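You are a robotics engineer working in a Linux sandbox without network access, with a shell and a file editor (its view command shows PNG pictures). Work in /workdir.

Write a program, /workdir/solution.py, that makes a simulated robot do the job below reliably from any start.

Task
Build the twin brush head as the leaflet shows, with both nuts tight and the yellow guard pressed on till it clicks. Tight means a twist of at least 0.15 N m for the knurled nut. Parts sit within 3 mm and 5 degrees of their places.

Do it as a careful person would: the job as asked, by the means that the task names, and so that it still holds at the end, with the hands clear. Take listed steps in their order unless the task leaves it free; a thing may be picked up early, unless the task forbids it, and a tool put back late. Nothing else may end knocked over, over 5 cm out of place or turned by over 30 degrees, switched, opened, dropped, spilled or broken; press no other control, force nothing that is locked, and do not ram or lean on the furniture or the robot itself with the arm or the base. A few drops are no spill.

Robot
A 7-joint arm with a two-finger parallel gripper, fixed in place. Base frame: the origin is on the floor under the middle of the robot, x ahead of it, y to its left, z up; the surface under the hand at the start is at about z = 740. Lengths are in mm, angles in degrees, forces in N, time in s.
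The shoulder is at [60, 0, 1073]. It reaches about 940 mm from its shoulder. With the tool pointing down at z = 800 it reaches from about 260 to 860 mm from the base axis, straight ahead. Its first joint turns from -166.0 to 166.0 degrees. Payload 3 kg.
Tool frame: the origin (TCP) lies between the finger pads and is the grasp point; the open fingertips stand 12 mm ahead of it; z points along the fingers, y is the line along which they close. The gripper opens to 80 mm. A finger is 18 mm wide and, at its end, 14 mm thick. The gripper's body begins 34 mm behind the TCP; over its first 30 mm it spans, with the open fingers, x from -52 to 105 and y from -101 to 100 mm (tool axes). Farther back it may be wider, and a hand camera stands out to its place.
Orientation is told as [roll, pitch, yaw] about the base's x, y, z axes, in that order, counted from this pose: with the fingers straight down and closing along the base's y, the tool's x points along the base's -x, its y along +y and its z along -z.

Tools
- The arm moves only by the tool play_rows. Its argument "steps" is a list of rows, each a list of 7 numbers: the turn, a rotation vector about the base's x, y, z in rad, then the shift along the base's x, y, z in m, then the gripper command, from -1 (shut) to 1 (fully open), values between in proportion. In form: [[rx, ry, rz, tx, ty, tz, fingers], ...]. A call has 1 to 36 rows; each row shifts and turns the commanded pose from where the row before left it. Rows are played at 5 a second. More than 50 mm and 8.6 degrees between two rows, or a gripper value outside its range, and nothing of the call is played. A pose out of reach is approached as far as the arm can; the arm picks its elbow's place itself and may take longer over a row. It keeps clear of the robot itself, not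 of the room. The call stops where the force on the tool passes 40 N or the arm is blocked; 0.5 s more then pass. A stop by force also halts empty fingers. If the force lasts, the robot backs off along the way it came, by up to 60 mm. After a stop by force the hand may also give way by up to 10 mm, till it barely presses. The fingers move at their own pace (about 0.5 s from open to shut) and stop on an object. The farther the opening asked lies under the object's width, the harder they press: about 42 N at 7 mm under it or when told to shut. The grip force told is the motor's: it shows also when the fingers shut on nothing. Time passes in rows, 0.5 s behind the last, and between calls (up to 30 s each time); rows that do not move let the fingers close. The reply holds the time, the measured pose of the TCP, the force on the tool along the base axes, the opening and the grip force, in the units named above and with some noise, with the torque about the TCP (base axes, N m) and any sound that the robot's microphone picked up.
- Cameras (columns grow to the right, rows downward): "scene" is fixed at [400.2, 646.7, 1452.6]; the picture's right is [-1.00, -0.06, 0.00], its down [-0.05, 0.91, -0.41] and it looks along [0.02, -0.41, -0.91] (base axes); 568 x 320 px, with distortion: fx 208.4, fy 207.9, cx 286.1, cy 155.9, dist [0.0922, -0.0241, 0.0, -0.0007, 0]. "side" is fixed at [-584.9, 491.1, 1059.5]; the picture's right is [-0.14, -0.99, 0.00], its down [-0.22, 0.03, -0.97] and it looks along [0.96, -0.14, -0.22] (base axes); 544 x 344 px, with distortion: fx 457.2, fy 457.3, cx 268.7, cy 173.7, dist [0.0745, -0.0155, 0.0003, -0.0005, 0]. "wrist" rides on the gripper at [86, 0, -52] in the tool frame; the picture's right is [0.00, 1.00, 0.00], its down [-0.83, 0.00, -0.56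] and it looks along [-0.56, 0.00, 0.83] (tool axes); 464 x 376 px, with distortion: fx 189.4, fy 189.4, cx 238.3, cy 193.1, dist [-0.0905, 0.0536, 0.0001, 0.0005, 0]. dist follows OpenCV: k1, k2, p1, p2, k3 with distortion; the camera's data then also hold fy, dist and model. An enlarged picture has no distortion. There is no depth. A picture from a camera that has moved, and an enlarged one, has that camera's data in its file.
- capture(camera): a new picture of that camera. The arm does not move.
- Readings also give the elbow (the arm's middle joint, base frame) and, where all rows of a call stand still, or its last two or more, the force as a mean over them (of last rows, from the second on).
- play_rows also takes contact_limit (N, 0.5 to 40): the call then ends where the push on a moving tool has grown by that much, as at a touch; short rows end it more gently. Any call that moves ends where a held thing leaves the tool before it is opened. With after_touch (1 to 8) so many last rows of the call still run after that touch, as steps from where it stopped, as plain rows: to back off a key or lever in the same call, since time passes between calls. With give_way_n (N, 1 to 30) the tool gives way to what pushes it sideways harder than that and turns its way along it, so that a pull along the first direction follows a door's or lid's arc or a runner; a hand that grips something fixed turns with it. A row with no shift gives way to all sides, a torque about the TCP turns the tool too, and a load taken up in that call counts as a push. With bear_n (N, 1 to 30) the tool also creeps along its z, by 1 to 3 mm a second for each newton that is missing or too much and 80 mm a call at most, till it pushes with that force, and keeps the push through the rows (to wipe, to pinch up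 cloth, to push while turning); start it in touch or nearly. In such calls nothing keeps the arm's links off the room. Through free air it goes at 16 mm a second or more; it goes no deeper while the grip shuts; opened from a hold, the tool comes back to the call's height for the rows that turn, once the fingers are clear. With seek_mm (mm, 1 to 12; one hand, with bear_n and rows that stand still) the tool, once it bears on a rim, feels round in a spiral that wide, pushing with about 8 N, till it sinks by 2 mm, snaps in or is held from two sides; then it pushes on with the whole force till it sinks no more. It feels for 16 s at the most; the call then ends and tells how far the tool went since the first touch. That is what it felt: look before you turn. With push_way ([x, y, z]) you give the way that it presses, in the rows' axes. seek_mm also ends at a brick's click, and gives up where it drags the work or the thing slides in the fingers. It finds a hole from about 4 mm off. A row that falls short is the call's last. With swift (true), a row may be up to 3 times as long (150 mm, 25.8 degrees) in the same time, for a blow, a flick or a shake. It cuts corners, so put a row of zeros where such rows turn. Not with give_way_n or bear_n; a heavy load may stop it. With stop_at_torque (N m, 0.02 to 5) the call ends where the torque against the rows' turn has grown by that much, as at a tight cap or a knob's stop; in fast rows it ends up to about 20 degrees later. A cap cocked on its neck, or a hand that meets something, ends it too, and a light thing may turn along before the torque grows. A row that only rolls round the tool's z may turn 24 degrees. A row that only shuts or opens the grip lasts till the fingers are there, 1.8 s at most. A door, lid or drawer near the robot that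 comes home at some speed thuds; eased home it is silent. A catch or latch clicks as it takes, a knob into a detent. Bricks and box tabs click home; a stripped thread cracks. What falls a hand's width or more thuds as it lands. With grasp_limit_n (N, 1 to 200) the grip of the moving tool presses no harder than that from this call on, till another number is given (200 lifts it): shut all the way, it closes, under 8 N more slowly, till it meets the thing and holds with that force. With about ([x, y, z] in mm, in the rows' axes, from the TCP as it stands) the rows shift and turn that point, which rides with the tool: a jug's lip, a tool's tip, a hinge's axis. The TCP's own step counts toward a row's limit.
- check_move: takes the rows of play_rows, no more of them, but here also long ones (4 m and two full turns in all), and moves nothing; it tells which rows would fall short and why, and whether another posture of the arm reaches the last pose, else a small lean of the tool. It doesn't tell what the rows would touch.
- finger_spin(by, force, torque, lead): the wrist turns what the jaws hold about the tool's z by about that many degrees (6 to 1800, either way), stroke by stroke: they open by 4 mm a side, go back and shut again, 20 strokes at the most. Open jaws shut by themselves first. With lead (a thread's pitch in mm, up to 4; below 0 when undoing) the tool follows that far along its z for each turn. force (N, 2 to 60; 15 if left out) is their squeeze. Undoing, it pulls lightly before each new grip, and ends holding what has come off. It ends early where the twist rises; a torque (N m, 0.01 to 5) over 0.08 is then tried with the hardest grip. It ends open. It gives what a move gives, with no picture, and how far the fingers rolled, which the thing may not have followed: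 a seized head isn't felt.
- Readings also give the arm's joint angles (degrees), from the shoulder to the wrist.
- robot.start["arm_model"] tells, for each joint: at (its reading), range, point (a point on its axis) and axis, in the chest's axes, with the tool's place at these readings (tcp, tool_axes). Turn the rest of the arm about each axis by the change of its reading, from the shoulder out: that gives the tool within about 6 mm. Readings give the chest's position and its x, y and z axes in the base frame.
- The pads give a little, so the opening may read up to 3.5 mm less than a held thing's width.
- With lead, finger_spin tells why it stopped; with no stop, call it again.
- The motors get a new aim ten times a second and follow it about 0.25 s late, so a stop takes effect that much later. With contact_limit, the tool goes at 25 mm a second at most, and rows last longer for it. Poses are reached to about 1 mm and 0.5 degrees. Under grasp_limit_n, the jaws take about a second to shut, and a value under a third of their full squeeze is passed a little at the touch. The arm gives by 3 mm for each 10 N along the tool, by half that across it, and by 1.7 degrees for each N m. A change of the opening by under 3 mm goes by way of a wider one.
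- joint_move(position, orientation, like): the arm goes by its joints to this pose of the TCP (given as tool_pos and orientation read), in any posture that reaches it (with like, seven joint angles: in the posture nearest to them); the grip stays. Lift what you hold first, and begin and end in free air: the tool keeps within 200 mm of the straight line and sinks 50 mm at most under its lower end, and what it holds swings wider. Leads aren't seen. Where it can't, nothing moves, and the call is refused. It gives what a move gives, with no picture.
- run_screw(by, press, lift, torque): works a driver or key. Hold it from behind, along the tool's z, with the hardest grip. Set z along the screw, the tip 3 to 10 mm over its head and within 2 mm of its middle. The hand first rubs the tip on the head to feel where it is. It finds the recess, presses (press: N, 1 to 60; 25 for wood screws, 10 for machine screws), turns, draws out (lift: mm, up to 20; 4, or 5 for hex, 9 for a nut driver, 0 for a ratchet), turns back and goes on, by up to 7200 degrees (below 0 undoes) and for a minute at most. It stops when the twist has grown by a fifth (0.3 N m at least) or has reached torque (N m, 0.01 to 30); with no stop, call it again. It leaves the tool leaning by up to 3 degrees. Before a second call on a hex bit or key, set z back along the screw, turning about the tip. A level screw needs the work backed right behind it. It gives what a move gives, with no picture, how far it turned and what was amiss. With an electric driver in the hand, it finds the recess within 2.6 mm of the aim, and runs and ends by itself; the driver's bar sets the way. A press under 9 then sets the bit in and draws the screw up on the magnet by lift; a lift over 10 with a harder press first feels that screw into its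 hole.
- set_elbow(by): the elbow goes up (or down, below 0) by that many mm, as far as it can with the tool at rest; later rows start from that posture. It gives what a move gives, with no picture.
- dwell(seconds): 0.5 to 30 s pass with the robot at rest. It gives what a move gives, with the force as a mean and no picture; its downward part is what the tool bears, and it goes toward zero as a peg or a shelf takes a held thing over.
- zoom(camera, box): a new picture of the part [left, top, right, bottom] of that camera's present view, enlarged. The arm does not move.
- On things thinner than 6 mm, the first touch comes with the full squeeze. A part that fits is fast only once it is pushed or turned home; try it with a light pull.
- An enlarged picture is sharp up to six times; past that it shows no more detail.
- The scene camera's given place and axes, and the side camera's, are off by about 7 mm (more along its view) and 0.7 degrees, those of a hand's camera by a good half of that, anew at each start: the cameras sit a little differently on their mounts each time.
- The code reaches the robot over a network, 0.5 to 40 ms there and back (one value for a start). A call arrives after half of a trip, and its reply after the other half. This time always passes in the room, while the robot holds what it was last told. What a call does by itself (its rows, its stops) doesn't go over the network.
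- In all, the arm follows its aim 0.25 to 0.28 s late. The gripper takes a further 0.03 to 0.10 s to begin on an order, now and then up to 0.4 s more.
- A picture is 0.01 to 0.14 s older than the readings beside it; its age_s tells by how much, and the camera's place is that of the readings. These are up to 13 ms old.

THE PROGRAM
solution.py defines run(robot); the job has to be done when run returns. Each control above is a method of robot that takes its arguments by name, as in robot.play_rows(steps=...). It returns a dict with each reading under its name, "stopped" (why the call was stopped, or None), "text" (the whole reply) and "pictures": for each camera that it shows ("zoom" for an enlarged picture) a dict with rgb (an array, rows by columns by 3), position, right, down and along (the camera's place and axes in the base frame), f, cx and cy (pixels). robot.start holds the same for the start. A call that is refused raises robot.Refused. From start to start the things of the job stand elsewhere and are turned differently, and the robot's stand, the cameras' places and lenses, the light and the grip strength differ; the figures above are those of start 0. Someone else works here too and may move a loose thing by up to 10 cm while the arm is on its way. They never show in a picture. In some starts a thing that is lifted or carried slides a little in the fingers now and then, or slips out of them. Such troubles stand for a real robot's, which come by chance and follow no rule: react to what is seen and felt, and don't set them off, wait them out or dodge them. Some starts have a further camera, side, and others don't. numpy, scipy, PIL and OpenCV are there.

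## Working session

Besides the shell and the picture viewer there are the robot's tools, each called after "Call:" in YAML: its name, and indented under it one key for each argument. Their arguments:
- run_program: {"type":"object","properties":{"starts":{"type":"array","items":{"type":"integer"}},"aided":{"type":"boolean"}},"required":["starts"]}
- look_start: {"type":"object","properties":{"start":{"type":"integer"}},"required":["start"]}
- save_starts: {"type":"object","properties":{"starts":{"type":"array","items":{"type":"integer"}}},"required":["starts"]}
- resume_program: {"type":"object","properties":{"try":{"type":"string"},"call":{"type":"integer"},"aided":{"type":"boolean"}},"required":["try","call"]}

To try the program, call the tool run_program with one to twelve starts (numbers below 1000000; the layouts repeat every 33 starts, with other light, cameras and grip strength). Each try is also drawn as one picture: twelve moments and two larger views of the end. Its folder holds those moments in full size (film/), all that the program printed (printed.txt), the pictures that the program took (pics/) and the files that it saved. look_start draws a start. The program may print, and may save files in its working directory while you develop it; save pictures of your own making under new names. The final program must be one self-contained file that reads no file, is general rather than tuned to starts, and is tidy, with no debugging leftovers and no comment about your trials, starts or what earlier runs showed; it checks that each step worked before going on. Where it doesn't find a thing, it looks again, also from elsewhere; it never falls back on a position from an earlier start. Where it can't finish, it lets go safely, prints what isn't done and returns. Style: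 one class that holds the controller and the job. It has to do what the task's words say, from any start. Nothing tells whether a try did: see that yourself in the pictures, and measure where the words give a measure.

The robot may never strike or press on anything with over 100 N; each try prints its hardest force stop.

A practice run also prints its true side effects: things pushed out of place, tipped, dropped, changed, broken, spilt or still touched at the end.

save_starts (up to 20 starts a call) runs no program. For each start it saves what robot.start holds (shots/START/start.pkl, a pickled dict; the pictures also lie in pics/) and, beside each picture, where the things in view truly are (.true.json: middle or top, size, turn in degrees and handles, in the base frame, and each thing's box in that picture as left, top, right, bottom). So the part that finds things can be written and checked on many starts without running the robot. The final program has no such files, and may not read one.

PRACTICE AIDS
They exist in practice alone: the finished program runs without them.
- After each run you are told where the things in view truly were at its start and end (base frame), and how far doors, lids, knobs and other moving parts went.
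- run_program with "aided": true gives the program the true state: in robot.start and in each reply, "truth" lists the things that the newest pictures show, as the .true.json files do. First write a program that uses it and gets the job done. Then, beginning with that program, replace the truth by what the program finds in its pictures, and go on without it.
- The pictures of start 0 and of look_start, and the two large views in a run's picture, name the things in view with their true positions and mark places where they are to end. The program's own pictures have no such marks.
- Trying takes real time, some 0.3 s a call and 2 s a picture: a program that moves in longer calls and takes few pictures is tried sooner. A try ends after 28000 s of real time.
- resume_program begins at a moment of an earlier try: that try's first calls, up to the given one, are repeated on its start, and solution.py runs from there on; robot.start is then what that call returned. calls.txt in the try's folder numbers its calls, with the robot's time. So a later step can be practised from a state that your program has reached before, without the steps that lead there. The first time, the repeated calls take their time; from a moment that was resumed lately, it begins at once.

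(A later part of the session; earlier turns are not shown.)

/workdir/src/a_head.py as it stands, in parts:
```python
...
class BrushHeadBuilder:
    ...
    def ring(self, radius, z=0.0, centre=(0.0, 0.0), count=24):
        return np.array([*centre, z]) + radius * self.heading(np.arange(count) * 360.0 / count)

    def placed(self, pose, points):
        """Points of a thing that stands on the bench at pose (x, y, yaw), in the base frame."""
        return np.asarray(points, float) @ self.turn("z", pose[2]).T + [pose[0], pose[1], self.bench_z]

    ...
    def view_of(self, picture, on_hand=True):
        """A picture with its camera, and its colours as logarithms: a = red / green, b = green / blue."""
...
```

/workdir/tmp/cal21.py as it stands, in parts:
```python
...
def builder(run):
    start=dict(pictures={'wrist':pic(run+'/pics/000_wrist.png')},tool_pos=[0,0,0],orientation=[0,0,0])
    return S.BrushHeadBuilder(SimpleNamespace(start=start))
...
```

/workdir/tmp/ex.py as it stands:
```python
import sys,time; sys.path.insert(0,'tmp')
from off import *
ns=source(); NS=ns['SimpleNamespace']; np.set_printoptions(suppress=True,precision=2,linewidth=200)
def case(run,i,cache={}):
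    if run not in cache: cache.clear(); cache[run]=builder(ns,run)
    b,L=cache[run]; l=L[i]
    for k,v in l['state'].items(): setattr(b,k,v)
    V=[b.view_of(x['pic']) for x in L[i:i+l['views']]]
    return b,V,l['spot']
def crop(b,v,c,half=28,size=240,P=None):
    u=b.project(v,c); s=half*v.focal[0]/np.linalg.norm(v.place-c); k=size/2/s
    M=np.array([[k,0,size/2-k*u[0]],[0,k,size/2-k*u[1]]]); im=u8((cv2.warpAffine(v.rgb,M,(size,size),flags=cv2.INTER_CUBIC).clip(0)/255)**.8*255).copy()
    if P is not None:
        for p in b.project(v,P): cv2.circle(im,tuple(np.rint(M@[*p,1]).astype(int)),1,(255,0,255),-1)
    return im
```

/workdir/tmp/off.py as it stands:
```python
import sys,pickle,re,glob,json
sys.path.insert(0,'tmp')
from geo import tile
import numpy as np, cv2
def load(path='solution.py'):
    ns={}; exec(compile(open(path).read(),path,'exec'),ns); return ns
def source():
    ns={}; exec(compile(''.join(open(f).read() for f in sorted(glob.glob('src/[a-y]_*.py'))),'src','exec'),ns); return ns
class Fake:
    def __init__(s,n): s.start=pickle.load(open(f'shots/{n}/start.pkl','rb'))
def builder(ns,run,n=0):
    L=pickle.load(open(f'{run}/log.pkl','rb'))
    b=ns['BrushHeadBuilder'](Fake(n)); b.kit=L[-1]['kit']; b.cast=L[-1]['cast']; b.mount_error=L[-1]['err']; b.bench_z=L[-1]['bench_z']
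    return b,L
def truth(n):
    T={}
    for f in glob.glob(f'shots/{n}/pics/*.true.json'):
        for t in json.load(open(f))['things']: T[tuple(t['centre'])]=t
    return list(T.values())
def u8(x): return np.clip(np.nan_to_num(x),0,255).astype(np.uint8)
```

Call:
run_program:
  starts: [36,43,35,38,42,45,46,48,50,51,52,53]

```text
start 36: the program ran to its end; ended at 1488 s after 682 calls; force stops 0; side effects: none; picture: runs/031_start36/film.png
truly, at the start (base frame, mm): steel wire wheel middle [179.0, 551.0, 747.0], turned 159.0 degrees; spacer collar middle [363.0, 283.0, 747.0], turned -7.0 degrees; steel wire wheel middle [73.0, 477.0, 747.0], turned 102.0 degrees; spacer collar middle [317.0, 318.0, 747.0], turned 132.0 degrees; brass wire wheel middle [212.0, 404.0, 747.0], turned 125.0 degrees; spacer collar middle [744.0, 432.0, 747.0], turned 140.0 degrees; brass wire wheel middle [86.0, 631.0, 747.0], turned -58.0 degrees; spacer collar middle [373.0, 331.0, 747.0], turned 57.0 degrees; red nylon wheel middle [99.0, 349.0, 747.0], turned -118.0 degrees; spacer collar middle [424.0, 309.0, 747.0], turned 116.0 degrees; red nylon wheel middle [341.0, 658.0, 747.0], turned -163.0 degrees; spacer collar middle [478.0, 623.0, 747.0], turned -125.0 degrees; guide roller middle [427.0, 599.0, 760.0], turned -119.0 degrees; guide roller middle [553.0, 599.0, 760.0], turned 71.0 degrees; knurled nut middle [633.0, 658.0, 750.0], turned 168.0 degrees; knurled nut middle [438.0, 359.0, 750.0], turned -44.0 degrees
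truly, at the end (base frame, mm): steel wire wheel middle [361.0, 505.0, 790.0], turned -120.0 degrees; spacer collar middle [410.0, 505.0, 846.0], turned -120.0 degrees; steel wire wheel middle [409.0, 505.0, 804.0], turned 180.0 degrees; spacer collar middle [409.0, 505.0, 818.0], turned -120.0 degrees; brass wire wheel middle [361.0, 505.0, 818.0], turned -175.0 degrees; spacer collar middle [361.0, 505.0, 860.0], turned -180.0 degrees; brass wire wheel middle [409.0, 505.0, 832.0], turned -58.0 degrees; spacer collar middle [361.0, 505.0, 804.0], turned 120.0 degrees; red nylon wheel middle [410.0, 505.0, 860.0], turned -60.0 degrees; spacer collar middle [361.0, 505.0, 832.0], turned -120.0 degrees; red nylon wheel middle [361.0, 505.0, 846.0], turned -120.0 degrees; spacer collar middle [410.0, 505.0, 790.0], turned 179.0 degrees; guide roller middle [368.0, 453.0, 800.0], turned 81.0 degrees; guide roller middle [402.0, 453.0, 800.0], turned 75.0 degrees; knurled nut middle [410.0, 505.0, 878.0], turned 82.0 degrees; knurled nut middle [361.0, 505.0, 878.0], turned 67.0 degrees
done 17 real 1718 rescue:col@66 setdown:col@98 ex:col@130 noplan@130 rescue:gua@130 setdown:gua@148 ex:gua@183 rescue:nut@183 setdown:nut@214 ex:nut@251 slid:bra@476 setdown:bra@477 ex:bra@506 STOP: the held thing left the tool;@585 nograsp:red@586 survey@621 ex:red@646 heard:thud@712 nograsp:col@713 survey@747 ex:col@777 DROP:onstud@1170 inplace:True@1392 heard:snap@1482

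start 43: the program ran to its end; ended at 1083 s after 506 calls; force stops 0; side effects: none; picture: runs/031_start43/film.png
truly, at the start (base frame, mm): steel wire wheel middle [637.0, 109.0, 747.0], turned 156.0 degrees; spacer collar middle [326.0, -516.0, 747.0], turned 110.0 degrees; steel wire wheel middle [524.0, 101.0, 747.0], turned -68.0 degrees; spacer collar middle [402.0, -273.0, 747.0], turned 149.0 degrees; brass wire wheel middle [354.0, 66.0, 747.0], turned 6.0 degrees; spacer collar middle [457.0, -73.0, 747.0], turned -88.0 degrees; brass wire wheel middle [452.0, 201.0, 747.0], turned -76.0 degrees; spacer collar middle [314.0, -13.0, 747.0], turned -5.0 degrees; red nylon wheel middle [467.0, 5.0, 747.0], turned -180.0 degrees; spacer collar middle [648.0, -438.0, 747.0], turned -159.0 degrees; red nylon wheel middle [610.0, -23.0, 747.0], turned -26.0 degrees; spacer collar middle [620.0, -174.0, 747.0], turned -147.0 degrees; guide roller middle [601.0, -251.0, 760.0], turned 62.0 degrees; guide roller middle [585.0, -561.0, 760.0], turned 117.0 degrees; knurled nut middle [326.0, -453.0, 750.0], turned 150.0 degrees; knurled nut middle [480.0, -505.0, 750.0], turned 161.0 degrees
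truly, at the end (base frame, mm): steel wire wheel middle [505.0, -210.0, 804.0], turned -150.0 degrees; spacer collar middle [505.0, -210.0, 846.0], turned -90.0 degrees; steel wire wheel middle [505.0, -160.0, 790.0], turned -30.0 degrees; spacer collar middle [505.0, -210.0, 818.0], turned -90.0 degrees; brass wire wheel middle [505.0, -161.0, 818.0], turned 30.0 degrees; brass wire wheel middle [505.0, -210.0, 832.0], turned -31.0 degrees; spacer collar middle [505.0, -160.0, 860.0], turned 30.0 degrees; red nylon wheel middle [505.0, -210.0, 860.0], turned -150.0 degrees; spacer collar middle [505.0, -161.0, 832.0], turned -91.0 degrees; red nylon wheel middle [505.0, -161.0, 846.0], turned 30.0 degrees; spacer collar middle [505.0, -210.0, 790.0], turned 151.0 degrees; guide roller middle [453.0, -168.0, 800.0], turned -90.0 degrees; guide roller middle [453.0, -202.0, 800.0], turned -170.0 degrees; knurled nut middle [505.0, -210.0, 878.0], turned -116.0 degrees; knurled nut middle [505.0, -161.0, 878.0], turned -94.0 degrees; yellow guard middle [540.0, -185.0, 828.0], turned -90.0 degrees
done 17 real 1260 rescue:col@64 setdown:col@102 ex:col@141 DROP:onstud@546 inplace:True@771 slid:nut@804 heard:snap@1076

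start 35: the program ran to its end; ended at 983 s after 432 calls; force stops 0; side effects: none; picture: runs/031_start35/film.png
truly, at the start (base frame, mm): steel wire wheel middle [74.0, 516.0, 747.0], turned -40.0 degrees; spacer collar middle [641.0, 416.0, 747.0], turned 10.0 degrees; steel wire wheel middle [447.0, 594.0, 747.0], turned -72.0 degrees; spacer collar middle [208.0, 418.0, 747.0], turned -87.0 degrees; brass wire wheel middle [182.0, 495.0, 747.0], turned -163.0 degrees; spacer collar middle [580.0, 220.0, 747.0], turned 139.0 degrees; brass wire wheel middle [233.0, 737.0, 747.0], turned 11.0 degrees; spacer collar middle [533.0, 113.0, 747.0], turned 22.0 degrees; red nylon wheel middle [102.0, 743.0, 747.0], turned 124.0 degrees; spacer collar middle [345.0, 274.0, 747.0], turned -20.0 degrees; red nylon wheel middle [190.0, 635.0, 747.0], turned -160.0 degrees; spacer collar middle [299.0, 353.0, 747.0], turned 106.0 degrees; guide roller middle [575.0, 479.0, 760.0], turned -126.0 degrees; guide roller middle [359.0, 190.0, 760.0], turned -92.0 degrees; knurled nut middle [697.0, 393.0, 750.0], turned -179.0 degrees; knurled nut middle [501.0, 161.0, 750.0], turned 27.0 degrees
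truly, at the end (base frame, mm): steel wire wheel middle [364.0, 492.0, 804.0], turned -45.0 degrees; steel wire wheel middle [329.0, 526.0, 790.0], turned -105.0 degrees; spacer collar middle [329.0, 526.0, 804.0], turned -45.0 degrees; brass wire wheel middle [329.0, 526.0, 818.0], turned -165.0 degrees; spacer collar middle [364.0, 491.0, 846.0], turned -105.0 degrees; brass wire wheel middle [364.0, 491.0, 832.0], turned 15.0 degrees; spacer collar middle [330.0, 526.0, 860.0], turned 75.0 degrees; red nylon wheel middle [364.0, 491.0, 860.0], turned 136.0 degrees; spacer collar middle [364.0, 492.0, 818.0], turned 76.0 degrees; red nylon wheel middle [329.0, 526.0, 846.0], turned -165.0 degrees; spacer collar middle [364.0, 492.0, 790.0], turned -165.0 degrees; guide roller middle [298.0, 484.0, 800.0], turned -94.0 degrees; guide roller middle [321.0, 460.0, 800.0], turned -125.0 degrees; knurled nut middle [329.0, 526.0, 878.0], turned -116.0 degrees; knurled nut middle [364.0, 492.0, 878.0], turned 103.0 degrees; yellow guard middle [371.0, 533.0, 828.0], turned -45.0 degrees
done 17 real 1245 DROP:onstud@422 inplace:True@662 heard:snap@974

start 38: the program ran to its end; ended at 947 s after 444 calls; force stops 0; side effects: none; picture: runs/031_start38/film.png
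truly, at the start (base frame, mm): steel wire wheel middle [653.0, 319.0, 747.0], turned -77.0 degrees; spacer collar middle [752.0, 193.0, 747.0], turned 134.0 degrees; steel wire wheel middle [456.0, 333.0, 747.0], turned 127.0 degrees; spacer collar middle [441.0, 220.0, 747.0], turned 158.0 degrees; brass wire wheel middle [469.0, 430.0, 747.0], turned -59.0 degrees; spacer collar middle [429.0, -134.0, 747.0], turned -110.0 degrees; brass wire wheel middle [637.0, 457.0, 747.0], turned -121.0 degrees; spacer collar middle [587.0, -121.0, 747.0], turned -111.0 degrees; red nylon wheel middle [565.0, 278.0, 747.0], turned -177.0 degrees; spacer collar middle [492.0, -216.0, 747.0], turned 87.0 degrees; red nylon wheel middle [437.0, 130.0, 747.0], turned 63.0 degrees; spacer collar middle [504.0, 45.0, 747.0], turned -5.0 degrees; guide roller middle [453.0, -34.0, 760.0], turned -145.0 degrees; guide roller middle [527.0, -46.0, 760.0], turned -122.0 degrees; knurled nut middle [662.0, -162.0, 750.0], turned 168.0 degrees; knurled nut middle [743.0, -115.0, 750.0], turned 151.0 degrees
truly, at the end (base frame, mm): steel wire wheel middle [605.0, 140.0, 790.0], turned -30.0 degrees; spacer collar middle [605.0, 140.0, 804.0], turned -90.0 degrees; steel wire wheel middle [605.0, 91.0, 804.0], turned 150.0 degrees; spacer collar middle [605.0, 91.0, 818.0], turned 150.0 degrees; brass wire wheel middle [605.0, 90.0, 832.0], turned -30.0 degrees; spacer collar middle [605.0, 91.0, 846.0], turned -30.0 degrees; brass wire wheel middle [605.0, 140.0, 818.0], turned -90.0 degrees; spacer collar middle [605.0, 139.0, 832.0], turned -30.0 degrees; red nylon wheel middle [605.0, 140.0, 846.0], turned -30.0 degrees; spacer collar middle [605.0, 139.0, 860.0], turned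 150.0 degrees; red nylon wheel middle [605.0, 90.0, 860.0], turned 90.0 degrees; spacer collar middle [605.0, 91.0, 790.0], turned 30.0 degrees; guide roller middle [553.0, 98.0, 800.0], turned 175.0 degrees; guide roller middle [553.0, 132.0, 800.0], turned -162.0 degrees; knurled nut middle [605.0, 91.0, 878.0], turned -112.0 degrees; knurled nut middle [605.0, 140.0, 878.0], turned -160.0 degrees
done 17 real 1148 DROP:onstud@645 inplace:True@857 heard:snap@938

start 42: the program ran to its end; ended at 1348 s after 649 calls; force stops 0; side effects: none; picture: runs/031_start42/film.png
truly, at the start (base frame, mm): steel wire wheel middle [211.0, 409.0, 747.0], turned -145.0 degrees; spacer collar middle [323.0, 447.0, 747.0], turned -13.0 degrees; steel wire wheel middle [68.0, 439.0, 747.0], turned 115.0 degrees; spacer collar middle [365.0, 137.0, 747.0], turned -147.0 degrees; brass wire wheel middle [143.0, 548.0, 747.0], turned 39.0 degrees; spacer collar middle [609.0, 313.0, 747.0], turned 31.0 degrees; brass wire wheel middle [354.0, 633.0, 747.0], turned 33.0 degrees; spacer collar middle [637.0, 69.0, 747.0], turned -106.0 degrees; red nylon wheel middle [259.0, 589.0, 747.0], turned 48.0 degrees; spacer collar middle [351.0, 279.0, 747.0], turned 95.0 degrees; red nylon wheel middle [255.0, 300.0, 747.0], turned 56.0 degrees; spacer collar middle [506.0, 222.0, 747.0], turned 1.0 degrees; guide roller middle [789.0, 280.0, 760.0], turned 35.0 degrees; guide roller middle [492.0, 47.0, 760.0], turned -158.0 degrees; knurled nut middle [766.0, 230.0, 750.0], turned 151.0 degrees; knurled nut middle [370.0, 200.0, 750.0], turned 136.0 degrees
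truly, at the end (base frame, mm): steel wire wheel middle [400.0, 385.0, 790.0], turned -105.0 degrees; spacer collar middle [400.0, 385.0, 804.0], turned -165.0 degrees; steel wire wheel middle [435.0, 350.0, 804.0], turned 135.0 degrees; spacer collar middle [434.0, 350.0, 846.0], turned -105.0 degrees; brass wire wheel middle [434.0, 350.0, 832.0], turned 75.0 degrees; spacer collar middle [400.0, 385.0, 832.0], turned -165.0 degrees; brass wire wheel middle [400.0, 385.0, 818.0], turned 135.0 degrees; spacer collar middle [400.0, 385.0, 860.0], turned -105.0 degrees; red nylon wheel middle [434.0, 350.0, 860.0], turned 76.0 degrees; spacer collar middle [434.0, 350.0, 790.0], turned 134.0 degrees; red nylon wheel middle [400.0, 385.0, 846.0], turned 135.0 degrees; spacer collar middle [434.0, 350.0, 818.0], turned 135.0 degrees; guide roller middle [392.0, 319.0, 800.0], turned 29.0 degrees; guide roller middle [369.0, 343.0, 800.0], turned -163.0 degrees; knurled nut middle [434.0, 350.0, 878.0], turned -127.0 degrees; knurled nut middle [400.0, 385.0, 878.0], turned -170.0 degrees
done 17 real 1628 STOP: the held thing left the tool;@239 heard:thud@239 unseated@242 unseated@261 unseated@264 survey@302 ex:bra@330 nograsp:red@569 survey@606 ex:red@636 STOP: the held thing left the tool;@700 nograsp:nut@701 survey@742 ex:nut@772 DROP:onstud@822 inplace:True@1036 heard:snap@1342

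start 45: the program ran to its end; ended at 1234 s after 549 calls; force stops 0; side effects: none; picture: runs/031_start45/film.png
truly, at the start (base frame, mm): steel wire wheel middle [451.0, 357.0, 747.0], turned -157.0 degrees; spacer collar middle [648.0, -146.0, 747.0], turned 116.0 degrees; steel wire wheel middle [662.0, 356.0, 747.0], turned -177.0 degrees; spacer collar middle [660.0, 127.0, 747.0], turned -180.0 degrees; brass wire wheel middle [390.0, 472.0, 747.0], turned 13.0 degrees; spacer collar middle [440.0, -89.0, 747.0], turned 58.0 degrees; brass wire wheel middle [548.0, 474.0, 747.0], turned -103.0 degrees; spacer collar middle [561.0, 34.0, 747.0], turned -21.0 degrees; red nylon wheel middle [348.0, 363.0, 747.0], turned 52.0 degrees; spacer collar middle [412.0, 28.0, 747.0], turned -90.0 degrees; red nylon wheel middle [568.0, 350.0, 747.0], turned 65.0 degrees; spacer collar middle [628.0, 13.0, 747.0], turned -69.0 degrees; guide roller middle [383.0, 78.0, 760.0], turned 67.0 degrees; guide roller middle [417.0, -34.0, 760.0], turned 101.0 degrees; knurled nut middle [578.0, -146.0, 750.0], turned 70.0 degrees; knurled nut middle [570.0, -86.0, 750.0], turned 114.0 degrees
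truly, at the end (base frame, mm): steel wire wheel middle [555.0, 240.0, 790.0], turned 90.0 degrees; spacer collar middle [555.0, 239.0, 860.0], turned -150.0 degrees; steel wire wheel middle [555.0, 190.0, 804.0], turned -90.0 degrees; spacer collar middle [555.0, 190.0, 790.0], turned -90.0 degrees; brass wire wheel middle [555.0, 191.0, 832.0], turned -30.0 degrees; spacer collar middle [555.0, 190.0, 846.0], turned 90.0 degrees; brass wire wheel middle [555.0, 240.0, 818.0], turned -90.0 degrees; spacer collar middle [555.0, 240.0, 804.0], turned 30.0 degrees; red nylon wheel middle [555.0, 190.0, 860.0], turned 150.0 degrees; spacer collar middle [555.0, 239.0, 832.0], turned -90.0 degrees; red nylon wheel middle [555.0, 240.0, 846.0], turned -150.0 degrees; spacer collar middle [555.0, 190.0, 818.0], turned -30.0 degrees; guide roller middle [507.0, 446.0, 751.0], turned -34.0 degrees; guide roller middle [417.0, -34.0, 760.0], turned 101.0 degrees; knurled nut middle [555.0, 190.0, 878.0], turned 109.0 degrees; knurled nut middle [555.0, 239.0, 878.0], turned 154.0 degrees
Stopped: the part in the hand could not be set down. Not done: the left roller, the right roller, the guard.
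done 14 real 1442 STOP: the held thing left the tool;@218 STOP: the held thing left the tool;@295 heard:thud@295 unseated@298 unseated@321 unseated@324 survey@364 ex:rol@392 ex:bra@413 STOP: the held thing left the tool;@786 nograsp:nut@787 survey@826 ex:nut@859 DROP:onstud@908 inplace:True@1136 rescue:rol@1147 setdown:rol@1170 setdown:rol@1214 STOP: the held thing left the tool;@1232 heard:thud@1232

start 46: the program ran to its end; ended at 1376 s after 649 calls; force stops 0; side effects: none; picture: runs/031_start46/film.png
truly, at the start (base frame, mm): steel wire wheel middle [298.0, 528.0, 747.0], turned -124.0 degrees; spacer collar middle [578.0, 355.0, 747.0], turned 69.0 degrees; steel wire wheel middle [192.0, 595.0, 747.0], turned 107.0 degrees; spacer collar middle [407.0, 406.0, 747.0], turned 168.0 degrees; brass wire wheel middle [244.0, 691.0, 747.0], turned 36.0 degrees; spacer collar middle [625.0, 496.0, 747.0], turned -103.0 degrees; brass wire wheel middle [117.0, 784.0, 747.0], turned -65.0 degrees; spacer collar middle [341.0, 689.0, 747.0], turned -60.0 degrees; red nylon wheel middle [97.0, 669.0, 747.0], turned 69.0 degrees; spacer collar middle [216.0, 477.0, 747.0], turned -113.0 degrees; red nylon wheel middle [546.0, 620.0, 747.0], turned -62.0 degrees; spacer collar middle [428.0, 263.0, 747.0], turned 31.0 degrees; guide roller middle [524.0, 203.0, 760.0], turned 77.0 degrees; guide roller middle [499.0, 285.0, 760.0], turned 102.0 degrees; knurled nut middle [547.0, 307.0, 750.0], turned 114.0 degrees; knurled nut middle [597.0, 260.0, 750.0], turned 151.0 degrees
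truly, at the end (base frame, mm): steel wire wheel middle [400.0, 597.0, 790.0], turned -45.0 degrees; spacer collar middle [400.0, 597.0, 832.0], turned 135.0 degrees; steel wire wheel middle [434.0, 562.0, 804.0], turned 135.0 degrees; spacer collar middle [400.0, 597.0, 804.0], turned -105.0 degrees; brass wire wheel middle [400.0, 597.0, 818.0], turned 75.0 degrees; spacer collar middle [400.0, 597.0, 860.0], turned 135.0 degrees; brass wire wheel middle [434.0, 562.0, 832.0], turned -45.0 degrees; spacer collar middle [435.0, 562.0, 790.0], turned 135.0 degrees; red nylon wheel middle [435.0, 562.0, 860.0], turned 74.0 degrees; spacer collar middle [435.0, 562.0, 818.0], turned -45.0 degrees; red nylon wheel middle [400.0, 597.0, 846.0], turned -105.0 degrees; spacer collar middle [434.0, 562.0, 846.0], turned 135.0 degrees; guide roller middle [392.0, 531.0, 800.0], turned 54.0 degrees; guide roller middle [369.0, 555.0, 800.0], turned 70.0 degrees; knurled nut middle [400.0, 597.0, 878.0], turned -163.0 degrees; knurled nut middle [434.0, 562.0, 878.0], turned -116.0 degrees
done 17 real 1571 nograsp:bra@206 survey@239 ex:bra@265 STOP: the held thing left the tool;@302 heard:thud@302 unseated@303 unseated@322 unseated@325 survey@360 ex:bra@386 rescue:col@440 setdown:col@463 ex:col@499 nograsp:col@537 survey@571 ex:col@598 DROP:onstud@841 inplace:True@1080 heard:snap@1370

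start 48: the program ran to its end; ended at 1063 s after 482 calls; force stops 0; side effects: none; picture: runs/031_start48/film.png
truly, at the start (base frame, mm): steel wire wheel middle [561.0, 481.0, 747.0], turned -144.0 degrees; spacer collar middle [287.0, 299.0, 747.0], turned -44.0 degrees; steel wire wheel middle [265.0, 539.0, 747.0], turned 144.0 degrees; spacer collar middle [349.0, 279.0, 747.0], turned 105.0 degrees; brass wire wheel middle [214.0, 674.0, 747.0], turned 133.0 degrees; spacer collar middle [456.0, 308.0, 747.0], turned 61.0 degrees; brass wire wheel middle [254.0, 759.0, 747.0], turned 131.0 degrees; spacer collar middle [566.0, 153.0, 747.0], turned 143.0 degrees; red nylon wheel middle [155.0, 552.0, 747.0], turned 139.0 degrees; spacer collar middle [492.0, 175.0, 747.0], turned 148.0 degrees; red nylon wheel middle [368.0, 642.0, 747.0], turned -4.0 degrees; spacer collar middle [528.0, 205.0, 747.0], turned -79.0 degrees; guide roller middle [577.0, 53.0, 760.0], turned 90.0 degrees; guide roller middle [748.0, 219.0, 760.0], turned 61.0 degrees; knurled nut middle [715.0, 376.0, 750.0], turned -57.0 degrees; knurled nut middle [635.0, 87.0, 750.0], turned 81.0 degrees
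truly, at the end (base frame, mm): steel wire wheel middle [400.0, 456.0, 790.0], turned -165.0 degrees; spacer collar middle [434.0, 421.0, 818.0], turned 15.0 degrees; steel wire wheel middle [435.0, 421.0, 804.0], turned -165.0 degrees; spacer collar middle [400.0, 456.0, 804.0], turned 133.0 degrees; brass wire wheel middle [400.0, 455.0, 818.0], turned 135.0 degrees; spacer collar middle [435.0, 421.0, 790.0], turned 75.0 degrees; brass wire wheel middle [435.0, 421.0, 832.0], turned 135.0 degrees; spacer collar middle [400.0, 455.0, 860.0], turned -105.0 degrees; red nylon wheel middle [435.0, 420.0, 860.0], turned 135.0 degrees; spacer collar middle [434.0, 421.0, 846.0], turned -165.0 degrees; red nylon wheel middle [400.0, 456.0, 846.0], turned 14.0 degrees; spacer collar middle [400.0, 456.0, 832.0], turned 15.0 degrees; guide roller middle [392.0, 390.0, 800.0], turned 83.0 degrees; guide roller middle [369.0, 413.0, 800.0], turned 40.0 degrees; knurled nut middle [400.0, 456.0, 878.0], turned 146.0 degrees; knurled nut middle [435.0, 421.0, 878.0], turned -138.0 degrees
done 17 real 1257 rescue:nut@401 setdown:nut@427 ex:nut@462 DROP:onstud@514 inplace:True@733 heard:snap@1056

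start 50: the program ran to its end; ended at 1180 s after 538 calls; force stops 0; side effects: none; picture: runs/031_start50/film.png
truly, at the start (base frame, mm): steel wire wheel middle [232.0, 582.0, 747.0], turned 7.0 degrees; spacer collar middle [534.0, 366.0, 747.0], turned -116.0 degrees; steel wire wheel middle [396.0, 709.0, 747.0], turned 128.0 degrees; spacer collar middle [312.0, 370.0, 747.0], turned -118.0 degrees; brass wire wheel middle [144.0, 686.0, 747.0], turned -59.0 degrees; spacer collar middle [700.0, 403.0, 747.0], turned -1.0 degrees; brass wire wheel middle [213.0, 830.0, 747.0], turned -94.0 degrees; spacer collar middle [291.0, 676.0, 747.0], turned 128.0 degrees; red nylon wheel middle [67.0, 626.0, 747.0], turned -35.0 degrees; spacer collar middle [596.0, 411.0, 747.0], turned 95.0 degrees; red nylon wheel middle [337.0, 766.0, 747.0], turned -33.0 degrees; spacer collar middle [628.0, 311.0, 747.0], turned 178.0 degrees; guide roller middle [506.0, 220.0, 760.0], turned -74.0 degrees; guide roller middle [621.0, 151.0, 760.0], turned -173.0 degrees; knurled nut middle [551.0, 565.0, 750.0], turned 147.0 degrees; knurled nut middle [692.0, 324.0, 750.0], turned 156.0 degrees
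truly, at the end (base frame, mm): steel wire wheel middle [434.0, 492.0, 804.0], turned 15.0 degrees; spacer collar middle [400.0, 526.0, 804.0], turned -46.0 degrees; steel wire wheel middle [400.0, 526.0, 790.0], turned -165.0 degrees; spacer collar middle [434.0, 492.0, 790.0], turned 15.0 degrees; brass wire wheel middle [435.0, 492.0, 832.0], turned -45.0 degrees; spacer collar middle [400.0, 526.0, 860.0], turned 75.0 degrees; brass wire wheel middle [400.0, 526.0, 818.0], turned -45.0 degrees; spacer collar middle [400.0, 526.0, 832.0], turned 135.0 degrees; red nylon wheel middle [435.0, 491.0, 860.0], turned -45.0 degrees; spacer collar middle [435.0, 492.0, 818.0], turned 136.0 degrees; red nylon wheel middle [400.0, 526.0, 846.0], turned 15.0 degrees; spacer collar middle [435.0, 492.0, 846.0], turned -105.0 degrees; guide roller middle [368.0, 484.0, 800.0], turned 136.0 degrees; guide roller middle [392.0, 460.0, 800.0], turned -129.0 degrees; knurled nut middle [400.0, 526.0, 878.0], turned -163.0 degrees; knurled nut middle [435.0, 492.0, 878.0], turned -142.0 degrees
done 17 real 1346 ex:-@97 ex:bra@112 rescue:bra@112 setdown:bra@134 ex:bra@168 rescue:gua@168 setdown:gua@186 ex:gua@229 rescue:red@229 setdown:red@261 ex:red@294 DROP:onstud@649 inplace:True@866 heard:snap@1172

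start 51: the program ran to its end; ended at 1249 s after 556 calls; force stops 0; side effects: none; picture: runs/031_start51/film.png
truly, at the start (base frame, mm): steel wire wheel middle [250.0, 596.0, 747.0], turned 71.0 degrees; spacer collar middle [635.0, 69.0, 747.0], turned -104.0 degrees; steel wire wheel middle [366.0, 521.0, 747.0], turned -128.0 degrees; spacer collar middle [319.0, 358.0, 747.0], turned -24.0 degrees; brass wire wheel middle [154.0, 552.0, 747.0], turned 140.0 degrees; spacer collar middle [749.0, 323.0, 747.0], turned 164.0 degrees; brass wire wheel middle [385.0, 756.0, 747.0], turned 122.0 degrees; spacer collar middle [549.0, 230.0, 747.0], turned 141.0 degrees; red nylon wheel middle [242.0, 436.0, 747.0], turned -94.0 degrees; spacer collar middle [427.0, 217.0, 747.0], turned 28.0 degrees; red nylon wheel middle [592.0, 492.0, 747.0], turned 154.0 degrees; spacer collar middle [725.0, 416.0, 747.0], turned -146.0 degrees; guide roller middle [471.0, 284.0, 760.0], turned -140.0 degrees; guide roller middle [713.0, 163.0, 760.0], turned 7.0 degrees; knurled nut middle [726.0, 264.0, 750.0], turned 133.0 degrees; knurled nut middle [691.0, 212.0, 750.0], turned -24.0 degrees
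truly, at the end (base frame, mm): steel wire wheel middle [505.0, 421.0, 804.0], turned 134.0 degrees; spacer collar middle [470.0, 455.0, 860.0], turned -44.0 degrees; steel wire wheel middle [470.0, 456.0, 790.0], turned 15.0 degrees; spacer collar middle [505.0, 421.0, 790.0], turned 14.0 degrees; brass wire wheel middle [505.0, 421.0, 832.0], turned 135.0 degrees; spacer collar middle [505.0, 421.0, 846.0], turned 75.0 degrees; brass wire wheel middle [471.0, 456.0, 818.0], turned -165.0 degrees; spacer collar middle [471.0, 456.0, 804.0], turned -105.0 degrees; red nylon wheel middle [505.0, 421.0, 860.0], turned -45.0 degrees; spacer collar middle [505.0, 421.0, 818.0], turned 74.0 degrees; red nylon wheel middle [470.0, 455.0, 846.0], turned 75.0 degrees; spacer collar middle [470.0, 455.0, 832.0], turned -45.0 degrees; guide roller middle [439.0, 413.0, 800.0], turned -172.0 degrees; guide roller middle [463.0, 390.0, 800.0], turned 13.0 degrees; knurled nut middle [505.0, 421.0, 878.0], turned -56.0 degrees; knurled nut middle [470.0, 456.0, 878.0], turned 18.0 degrees
done 17 real 1462 rescue:bra@66 setdown:bra@103 ex:bra@137 rescue:col@419 setdown:col@442 ex:col@477 rescue:nut@597 setdown:nut@624 ex:nut@660 DROP:onstud@922 inplace:True@1152 heard:snap@1241

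start 52: the program ran to its end; ended at 950 s after 437 calls; force stops 0; side effects: none; picture: runs/031_start52/film.png
truly, at the start (base frame, mm): steel wire wheel middle [661.0, 513.0, 747.0], turned -16.0 degrees; spacer collar middle [586.0, 11.0, 747.0], turned 132.0 degrees; steel wire wheel middle [726.0, 305.0, 747.0], turned -34.0 degrees; spacer collar middle [540.0, -90.0, 747.0], turned 19.0 degrees; brass wire wheel middle [427.0, 484.0, 747.0], turned 0.0 degrees; spacer collar middle [699.0, 154.0, 747.0], turned -48.0 degrees; brass wire wheel middle [671.0, 424.0, 747.0], turned 178.0 degrees; spacer collar middle [489.0, 164.0, 747.0], turned 57.0 degrees; red nylon wheel middle [570.0, 438.0, 747.0], turned 76.0 degrees; spacer collar middle [637.0, 342.0, 747.0], turned -78.0 degrees; red nylon wheel middle [432.0, 266.0, 747.0], turned 135.0 degrees; spacer collar middle [440.0, 27.0, 747.0], turned -81.0 degrees; guide roller middle [613.0, 71.0, 760.0], turned 134.0 degrees; guide roller middle [639.0, -166.0, 760.0], turned -66.0 degrees; knurled nut middle [718.0, 42.0, 750.0], turned -120.0 degrees; knurled nut middle [694.0, -22.0, 750.0], turned -78.0 degrees
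truly, at the end (base frame, mm): steel wire wheel middle [605.0, 191.0, 804.0], turned -30.0 degrees; spacer collar middle [605.0, 239.0, 832.0], turned 151.0 degrees; steel wire wheel middle [605.0, 240.0, 790.0], turned 90.0 degrees; spacer collar middle [605.0, 239.0, 860.0], turned -90.0 degrees; brass wire wheel middle [605.0, 190.0, 832.0], turned -30.0 degrees; spacer collar middle [605.0, 191.0, 790.0], turned -90.0 degrees; brass wire wheel middle [605.0, 240.0, 818.0], turned -150.0 degrees; spacer collar middle [605.0, 240.0, 804.0], turned 150.0 degrees; red nylon wheel middle [605.0, 190.0, 860.0], turned 90.0 degrees; spacer collar middle [605.0, 191.0, 818.0], turned 90.0 degrees; red nylon wheel middle [605.0, 239.0, 846.0], turned -150.0 degrees; spacer collar middle [605.0, 190.0, 846.0], turned -30.0 degrees; guide roller middle [553.0, 232.0, 800.0], turned 73.0 degrees; guide roller middle [553.0, 198.0, 800.0], turned -10.0 degrees; knurled nut middle [605.0, 240.0, 878.0], turned -58.0 degrees; knurled nut middle [605.0, 191.0, 878.0], turned -56.0 degrees
done 17 real 1215 DROP:onstud@432 inplace:True@651 heard:snap@943

start 53: the program ran to its end; ended at 1329 s after 612 calls; force stops 0; side effects: none; picture: runs/031_start53/film.png
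truly, at the start (base frame, mm): steel wire wheel middle [209.0, 721.0, 747.0], turned -155.0 degrees; spacer collar middle [447.0, 381.0, 747.0], turned 129.0 degrees; steel wire wheel middle [170.0, 562.0, 747.0], turned -109.0 degrees; spacer collar middle [526.0, 295.0, 747.0], turned -92.0 degrees; brass wire wheel middle [355.0, 652.0, 747.0], turned -124.0 degrees; spacer collar middle [805.0, 315.0, 747.0], turned 82.0 degrees; brass wire wheel middle [245.0, 632.0, 747.0], turned 30.0 degrees; spacer collar middle [426.0, 422.0, 747.0], turned -29.0 degrees; red nylon wheel middle [356.0, 792.0, 747.0], turned -134.0 degrees; spacer collar middle [675.0, 126.0, 747.0], turned -73.0 degrees; red nylon wheel middle [422.0, 712.0, 747.0], turned -76.0 degrees; spacer collar middle [341.0, 383.0, 747.0], turned 137.0 degrees; guide roller middle [505.0, 349.0, 760.0], turned -167.0 degrees; guide roller middle [792.0, 259.0, 760.0], turned 52.0 degrees; knurled nut middle [766.0, 444.0, 750.0], turned -146.0 degrees; knurled nut middle [605.0, 273.0, 750.0], turned 68.0 degrees
truly, at the end (base frame, mm): steel wire wheel middle [505.0, 492.0, 804.0], turned -165.0 degrees; spacer collar middle [505.0, 491.0, 790.0], turned -164.0 degrees; steel wire wheel middle [471.0, 526.0, 790.0], turned -105.0 degrees; spacer collar middle [505.0, 492.0, 818.0], turned -44.0 degrees; brass wire wheel middle [470.0, 526.0, 818.0], turned -105.0 degrees; spacer collar middle [505.0, 491.0, 846.0], turned 15.0 degrees; brass wire wheel middle [505.0, 492.0, 832.0], turned 75.0 degrees; spacer collar middle [471.0, 526.0, 832.0], turned -44.0 degrees; red nylon wheel middle [505.0, 491.0, 860.0], turned 75.0 degrees; spacer collar middle [471.0, 526.0, 860.0], turned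 15.0 degrees; red nylon wheel middle [471.0, 526.0, 846.0], turned 15.0 degrees; spacer collar middle [471.0, 526.0, 804.0], turned -165.0 degrees; guide roller middle [439.0, 484.0, 800.0], turned 155.0 degrees; guide roller middle [463.0, 460.0, 800.0], turned -57.0 degrees; knurled nut middle [505.0, 492.0, 878.0], turned 112.0 degrees; knurled nut middle [471.0, 526.0, 878.0], turned 126.0 degrees
done 17 real 1516 ex:-@97 ex:red@112 rescue:red@112 setdown:red@133 ex:red@170 rescue:nut@170 setdown:nut@194 ex:nut@235 rescue:col@235 setdown:col@258 ex:col@296 nograsp:col@338 survey@373 ex:col@399 rescue:col@399 setdown:col@425 ex:col@458 DROP:onstud@1026 inplace:True@1241 heard:snap@1322
```

```bash
cd /workdir && sed -n '/== the left roller/,$p' runs/031_start45/dev.txt | cut -c1-220; grep -n "examine#\|survey#" runs/031_start45/dev.txt | cut -c1-220; echo; sed -n '/== the brass wheel of layer 3/,/== the collar of layer 4/p' runs/031_start36/dev.txt | cut -c1-220
```

```text
== the left roller
  plan_rescue roller ('[78.5, -153.1, 21.8]', 'dir', [-0.4, -0.04, -0.91], 'line', [0.1, -0.99, 0.0], 22.0)
## rescue:rol
## setdown:rol
  plan_set_down ('[260.4, 8.0]', 'r', 506, 'z', '21.29', 'turn', 30, 'pitch', -24) gap 20.4
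   stop t 1183.4 kit [261.1, 6.0, 51.0] o [0.0, -24.2, 24.7] F [-0.4, 0.4, -0.3] gap 20.5 23.0 STOP r 35: F changed by as much as was asked; t
  plan_set_down ('[212.6, 56.3]', 'r', 552, 'z', '21.29', 'turn', 0, 'pitch', -24) gap 20.5
   stop t 1196.5 kit [212.3, 57.0, 51.1] o [0.0, -24.2, 0.0] F [-0.9, -0.1, 1.4] gap 20.4 23.7 STOP r 34: F changed by as much as was asked; t
  plan_set_down ('[-235.5, 42.2]', 'r', 701, 'z', '21.29', 'turn', 30, 'pitch', -24) gap 20.4
   stop t 1211.5 kit [-236.3, 42.7, 51.2] o [0.0, -24.2, 70.0] F [0.3, 0.5, 0.3] gap 20.4 22.8 STOP r 35: F changed by as much as was asked; t
## setdown:rol
  plan_set_down ('[-299.6, 10.5]', 'r', 721, 'z', '21.29', 'turn', 0, 'pitch', -24) gap 20.4
   stop t 1224.9 kit [-299.8, 9.1, 51.4] o [0.0, -24.1, 45.6] F [-0.7, 0.3, 0.5] gap 20.5 23.4 STOP r 36: F changed by as much as was asked; t
  plan_set_down ('[-251.8, -37.7]', 'r', 653, 'z', '21.29', 'turn', 30, 'pitch', -24) gap 20.5
   stop t 1232.2 kit [-249.8, -36.8, 176.0] o [0.2, -23.7, 75.7] F [0.1, 0.6, -0.3] gap 0.0 16.4 STOP r 10: the held thing left the tool; the commanded pose is no
## STOP: the held thing left the tool;
## heard:thud
  release t 1232.2 kit [-249.8, -36.8, 176.0] o [0.2, -23.7, 75.7] F [0.1, 0.6, -0.3] gap 0.0 16.4 STOP r 10: the held thing left the tool; the commanded pose is no
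   foot 154.69 elbow J3 27.6
real 1442 {'play_rows': (393, 666), 'zoom': (145, 204), 'joint_move': (5, 7), 'finger_spin': (6, 461)}
3:survey#8 gu0.95 co0.96 st0.99 nu0.99 nu1.00 br0.93 st1.00 br0.94 co0.95 re0.88 ro0.97 co0.96 co0.99 co0.95 co0.98 ro0.96 re0.94 missing [] spots ['[0.0, 0.0]'] 1
75:survey#60 gu0.96 nu0.99 nu1.00 co0.95 ro0.97 co0.99 re0.88 re0.94 missing ['brass wheel', 'roller'] spots ['[79.7, -153.2]', '[-158.0, -78.1]', '[0.0, 0.0]'] 3
76:examine#75 [79.7, -153.2] r 368 ['bra0.45', 'rol1.16'] cpu 2.9 -> ('roller', '[78.2, -152.6, 20.1]', 'up', [0.0, -0.01, 1.0])
78:examine#79 [-158.0, -78.1] r 559 ['bra1.08'] cpu 1.8 -> ('brass wheel', '[-157.8, -77.0, 7.4]', 'up', [-0.01, -0.02, 1.0])
146:survey#113 gu0.96 ro0.98 ro0.94 missing ['nut'] spots ['[356.4, 25.6]', '[0.0, 0.0]'] 2
147:examine#128 [356.4, 25.6] r 541 ['nut0.95'] cpu 5.1 -> ('nut', '[356.4, 25.8, 10.5]', 'up', [-0.02, -0.02, 1.0])

== the brass wheel of layer 3 on the left
grasp brass wheel [213.2, 404.3, 0.0] r 432 turn 70 along 0.0 t 375.3
  fit#52 brass wheel bench q1.00/1.00 d [0.5, 0.7, -0.0] rot [-0.0, 0.0, -14.1] gap 73.2
  fit#53 brass wheel hand q1.00/1.00 d [0.4, 0.1, -0.1] rot [-0.4, -0.2, -13.8] gap 57.0
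  release t 396.4 kit [-23.7, 0.2, 109.0] o [0.2, -0.2, -166.2] F [-0.3, -0.1, -1.0] gap 57.0 31.8 
   foot 92.81 elbow J3 -1.2
  fit#54 brass wheel seat q0.79/0.58 d [-0.3, -0.1, -0.0] rot [0.0, -0.0, 4.8] gap 64.7
== the collar of layer 3 on the right
grasp collar [317.2, 318.3, 0.0] r 409 turn 45 along 0.0 t 403.9
  fit#56 collar bench q1.00/1.00 d [0.5, -0.1, -0.1] rot [-0.0, 0.0, -23.4] gap 39.7
  fit#57 collar hand q0.92/1.00 d [-0.3, -0.2, 0.0] rot [-0.1, 0.0, -22.9] gap 22.4
  release t 425.4 kit [24.0, -0.5, 109.9] o [0.3, -0.2, -156.9] F [-0.6, 0.0, -0.1] gap 22.4 32.2 
   foot 93.85 elbow J3 -9.1
  fit#58 collar seat q0.73/0.50 d [-0.3, -0.1, -0.0] rot [0.0, 0.0, -0.4] gap 31.6
== the collar of layer 4 on the left
```

```bash
cd /workdir && python3 - <<'EOF'
import re,glob,numpy as np,collections
D=collections.defaultdict(list)
for f in sorted(glob.glob('runs/02[0-9]*/dev.txt')+glob.glob('runs/03*/dev.txt')):
    place=None; prev=[]
    for l in open(f):
        if l.startswith('=='): place=l[3:].strip()
        m=re.search(r'fit#\d+ (.*?) seat q(\S+)/(\S+) d (\[.*?\]) rot (\[.*?\])',l)
        if m and 'layer' in place and float(m[2])>.5:
            r=(eval(m[5])[2]+30)%60-30; D[(place.split('layer ')[1][0],m[1][-5:])].append(abs(r))
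            if abs(r)>2.5: print(f[5:-8],place,m[2],m[3],m[4],round(r,1),'|',prev[-3][9:100].strip(),'|',prev[-2][10:70].strip(), prev[-1][:15].strip())
        prev.append(l)
for k in sorted(D): print(k,len(D[k]),np.percentile(D[k],[50,90,99,100]).round(1))
EOF
grep -n "" runs/031_start45/calls.txt | awk -F'[: ]+' '1' | sed -n '505,530p' | cut -c1-260
```

```text
020_start11 the collar of layer 3 on the right 0.71 0.27 [-0.5, 0.1, 0.0] -22.4 | collar hand q0.85/1.00 d [0.2, 0.6, -0.2] rot [-0.1, 0.1, 8.6] gap 22.5 | t 311.0 kit [24.9, 0.5, 109.2] o [0.1, -0.3, 81.5] F [-2.4, foot 94.04 e
020_start11 the collar of layer 4 on the left 0.85 0.23 [-0.1, 0.3, -0.0] 14.7 | collar hand q0.85/1.00 d [0.7, 0.3, -0.3] rot [-0.1, -0.2, 16.6] gap 22.2 | t 339.1 kit [-24.8, -0.2, 108.1] o [-0.2, 0.2, 73.5] F [2.5, foot 92.20 e
020_start6 the collar of layer 5 on the right 0.81 0.35 [-0.3, 0.1, 0.1] 24.6 | collar hand q0.83/1.00 d [-0.5, 0.3, 0.0] rot [-0.3, -0.0, -20.4] gap 22.3 | t 795.5 kit [24.3, 0.2, 114.8] o [0.4, 0.1, 65.2] F [-5.5, 1 foot 99.39 e
020_start8 the collar of layer 5 on the right 0.79 0.44 [0.1, -0.6, 0.1] 15.3 | collar hand q0.88/1.00 d [-0.3, -0.6, 0.1] rot [0.1, 0.0, -19.0] gap 22.5 | t 608.4 kit [24.7, -0.9, 114.6] o [-0.2, -0.1, 154.2] F [-0. foot 99.66 e
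505:505 1064.5 s play_rows
506:506 1065.5 s play_rows
507:507 1066.6 s play_rows
508:508 1126.7 s finger_spin
509:509 1127.8 s play_rows
510:510 1128.9 s play_rows
511:511 1130.0 s play_rows
512:512 1131.7 s play_rows
513:513 1132.7 s play_rows
514:514 1134.0 s play_rows
515:515 1134.9 s play_rows
516:516 1136.2 s play_rows
517:517 1142.0 s play_rows
518:518 1142.0 s zoom
519:519 1146.7 s play_rows
520:520 1146.7 s zoom
521:521 1153.2 s play_rows
522:522 1154.7 s play_rows
523:523 1162.2 s play_rows
524:524 1164.8 s play_rows
525:525 1165.9 s play_rows
526:526 1168.2 s play_rows
527:527 1170.3 s play_rows
528:528 1171.4 s play_rows
529:529 1174.3 s play_rows
530:530 1175.8 s play_rowsTraceback (most recent call last):
  File "<stdin>", line 8, in <module>
TypeError: argument of type 'NoneType' is not iterable
```

```bash
cd /workdir && python3 - <<'EOF'
import re,glob,numpy as np,collections
D=collections.defaultdict(list)
for f in sorted(glob.glob('runs/02[3-9]*/dev.txt')+glob.glob('runs/03*/dev.txt')):
    place=''; prev=[]
    for l in open(f):
        if l.startswith('=='): place=l[3:].strip()
        m=re.search(r'fit#\d+ (.*?) seat q(\S+)/(\S+) d (\[.*?\]) rot (\[.*?\])',l)
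        if m and 'layer' in place and float(m[2])>.5 and 'wheel' in place:
            r=(eval(m[5])[2]+30)%60-30; D[(place.split('layer ')[1][0],m[1][-5:])].append(abs(r))
            if abs(r)>2.0: print(f[5:-8],place[4:],m[2],m[3],m[4],round(r,1),'|',prev[-3][25:100].strip(),'|',prev[-2][18:60].strip(), prev[-1][:15].strip())
        prev.append(l)
for k in sorted(D): print(k,len(D[k]),np.percentile(D[k],[50,90,99,100]).round(1))
EOF
cat > tmp/v45.py <<'EOF'
import sys; sys.path.insert(0,'tmp')
from ex import *
b,L=builder(ns,'runs/031_start45')
print(len(L),[(i,L[i]['tag'],L[i]['reading']['time']) for i in range(len(L)-4,len(L))])
v=b.view_of(L[-1]['pic']); c=b.placed(b.kit,[78.5,-153.1,20])
im=crop(b,v,c,70,480,P=b.placed(b.kit,b.ring(11,40,(78.2,-152.6))))
cv2.imwrite('tmp/v2.png',im[...,::-1])
EOF
python3 tmp/v45.py; ls runs/031_start45/film
```

```text
028_start9 steel wheel of layer 2 on the right 0.60 0.56 [-0.3, -0.2, -0.0] -5.3 | q0.83/1.00 d [-0.5, -0.5, 0.7] rot [-0.4, 0.1, -18.7] gap 57.1 | kit [24.1, -0.6, 109.7] o [0.0, 0.2, 153.9 foot 94.32 e
030_start34 red wheel of layer 5 on the left 0.83 0.67 [-0.3, 0.0, -0.0] -2.8 | q1.00/1.00 d [0.6, 0.2, 0.2] rot [0.4, -0.2, 10.5] gap 56.7 | kit [-23.6, 0.1, 113.8] o [-0.2, -0.1, 125 foot 100.28
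031_start36 brass wheel of layer 3 on the left 0.79 0.58 [-0.3, -0.1, -0.0] 4.8 | q1.00/1.00 d [0.4, 0.1, -0.1] rot [-0.4, -0.2, -13.8] gap 57.0 | kit [-23.7, 0.2, 109.0] o [0.2, -0.2, -166 foot 92.81 e
031_start36 brass wheel of layer 4 on the right 0.83 0.54 [-0.3, -0.1, -0.1] 2.3 | q1.00/1.00 d [0.1, -0.2, 0.3] rot [-0.0, 0.0, 4.2] gap 57.3 | kit [24.8, -0.1, 108.4] o [0.6, 0.0, 175.8 foot 93.50 e
('1', 'wheel') 39 [0.2 0.6 0.8 0.8]
('2', 'wheel') 42 [0.3 0.7 3.6 5.3]
('3', 'wheel') 42 [0.2 0.5 3.5 4.8]
('4', 'wheel') 42 [0.2 0.6 1.7 2.3]
('5', 'wheel') 42 [0.2 0.8 2.1 2.8]
('6', 'wheel') 41 [0.2 0.4 1.2 1.4]
145 [(141, 'track', 923.1), (142, 'track', 926.7), (143, '', 1142.0), (144, '', 1146.7)]
00_0s.png
01_37s.png
02_89s.png
03_126s.png
04_179s.png
05_256s.png
06_321s.png
07_447s.png
08_650s.png
09_849s.png
10_1059s.png
11_1234s.png
```

View /workdir/runs/031_start45/film.png

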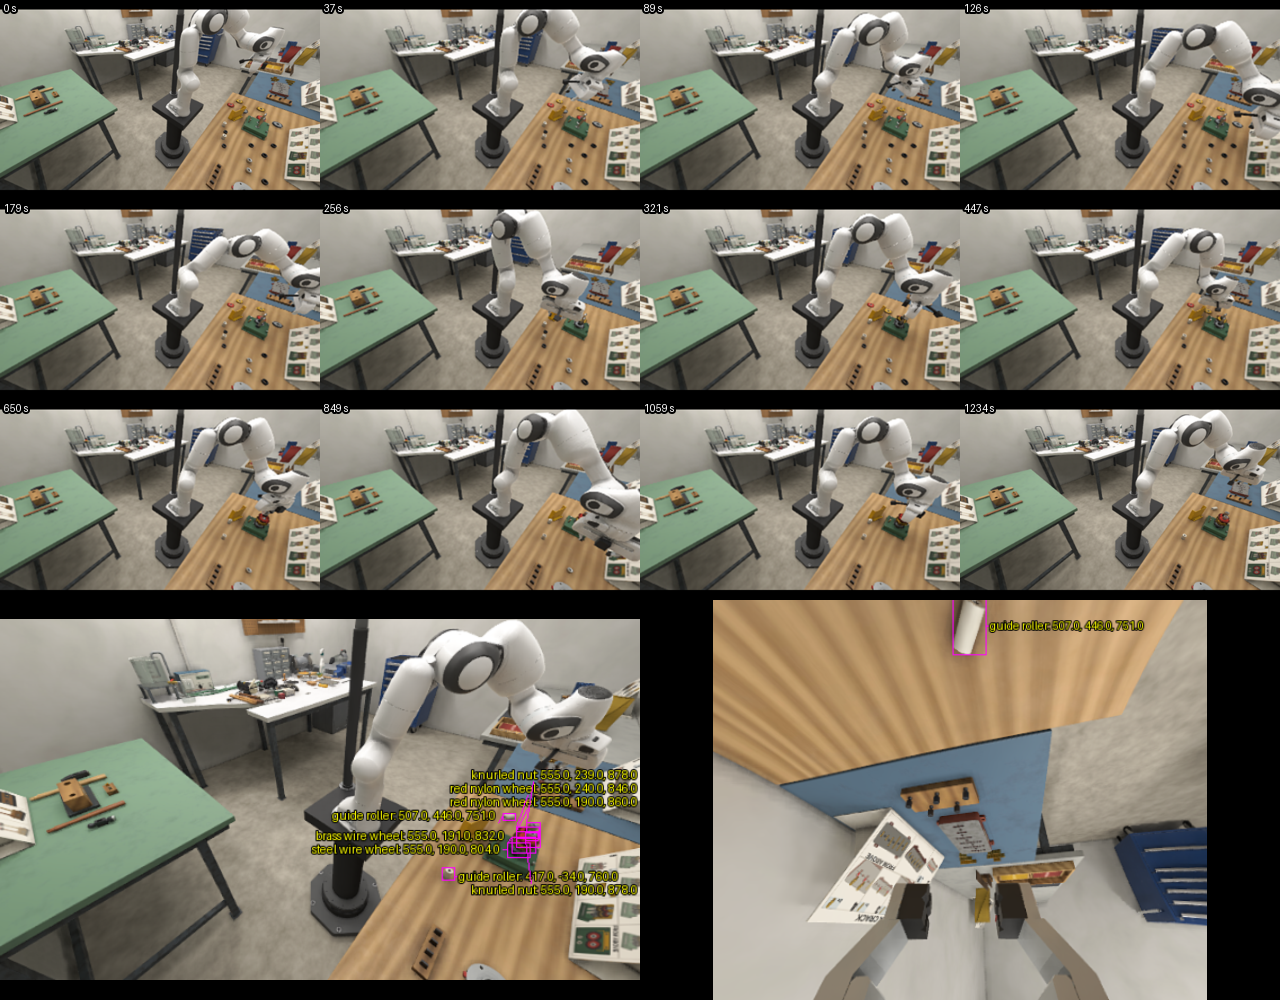

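```bash
cd /workdir && ls runs/031_start45/pics | tail -8; ls runs/031_start45/pics | wc -l; tail -32 runs/031_start45/calls.txt | tr '\n' ';'
```

```text
536_zoom.json
536_zoom.png
538_zoom.json
538_zoom.png
572_zoom.json
572_zoom.png
574_zoom.json
574_zoom.png
296
518 1142.0 s zoom;519 1146.7 s play_rows;520 1146.7 s zoom;521 1153.2 s play_rows;522 1154.7 s play_rows;523 1162.2 s play_rows;524 1164.8 s play_rows;525 1165.9 s play_rows;526 1168.2 s play_rows;527 1170.3 s play_rows;528 1171.4 s play_rows;529 1174.3 s play_rows;530 1175.8 s play_rows;531 1183.4 s play_rows;532 1185.5 s play_rows;533 1187.7 s play_rows;534 1189.2 s play_rows;535 1196.5 s play_rows;536 1198.0 s play_rows;537 1202.4 s play_rows;538 1203.9 s play_rows;539 1211.5 s play_rows;540 1213.5 s play_rows;541 1215.6 s play_rows;542 1217.2 s play_rows;543 1224.9 s play_rows;544 1226.2 s play_rows;545 1228.2 s play_rows;546 1229.7 s play_rows;547 1232.2 s play_rows;548 1233.3 s play_rows;549 1234.4 s play_rows;
```

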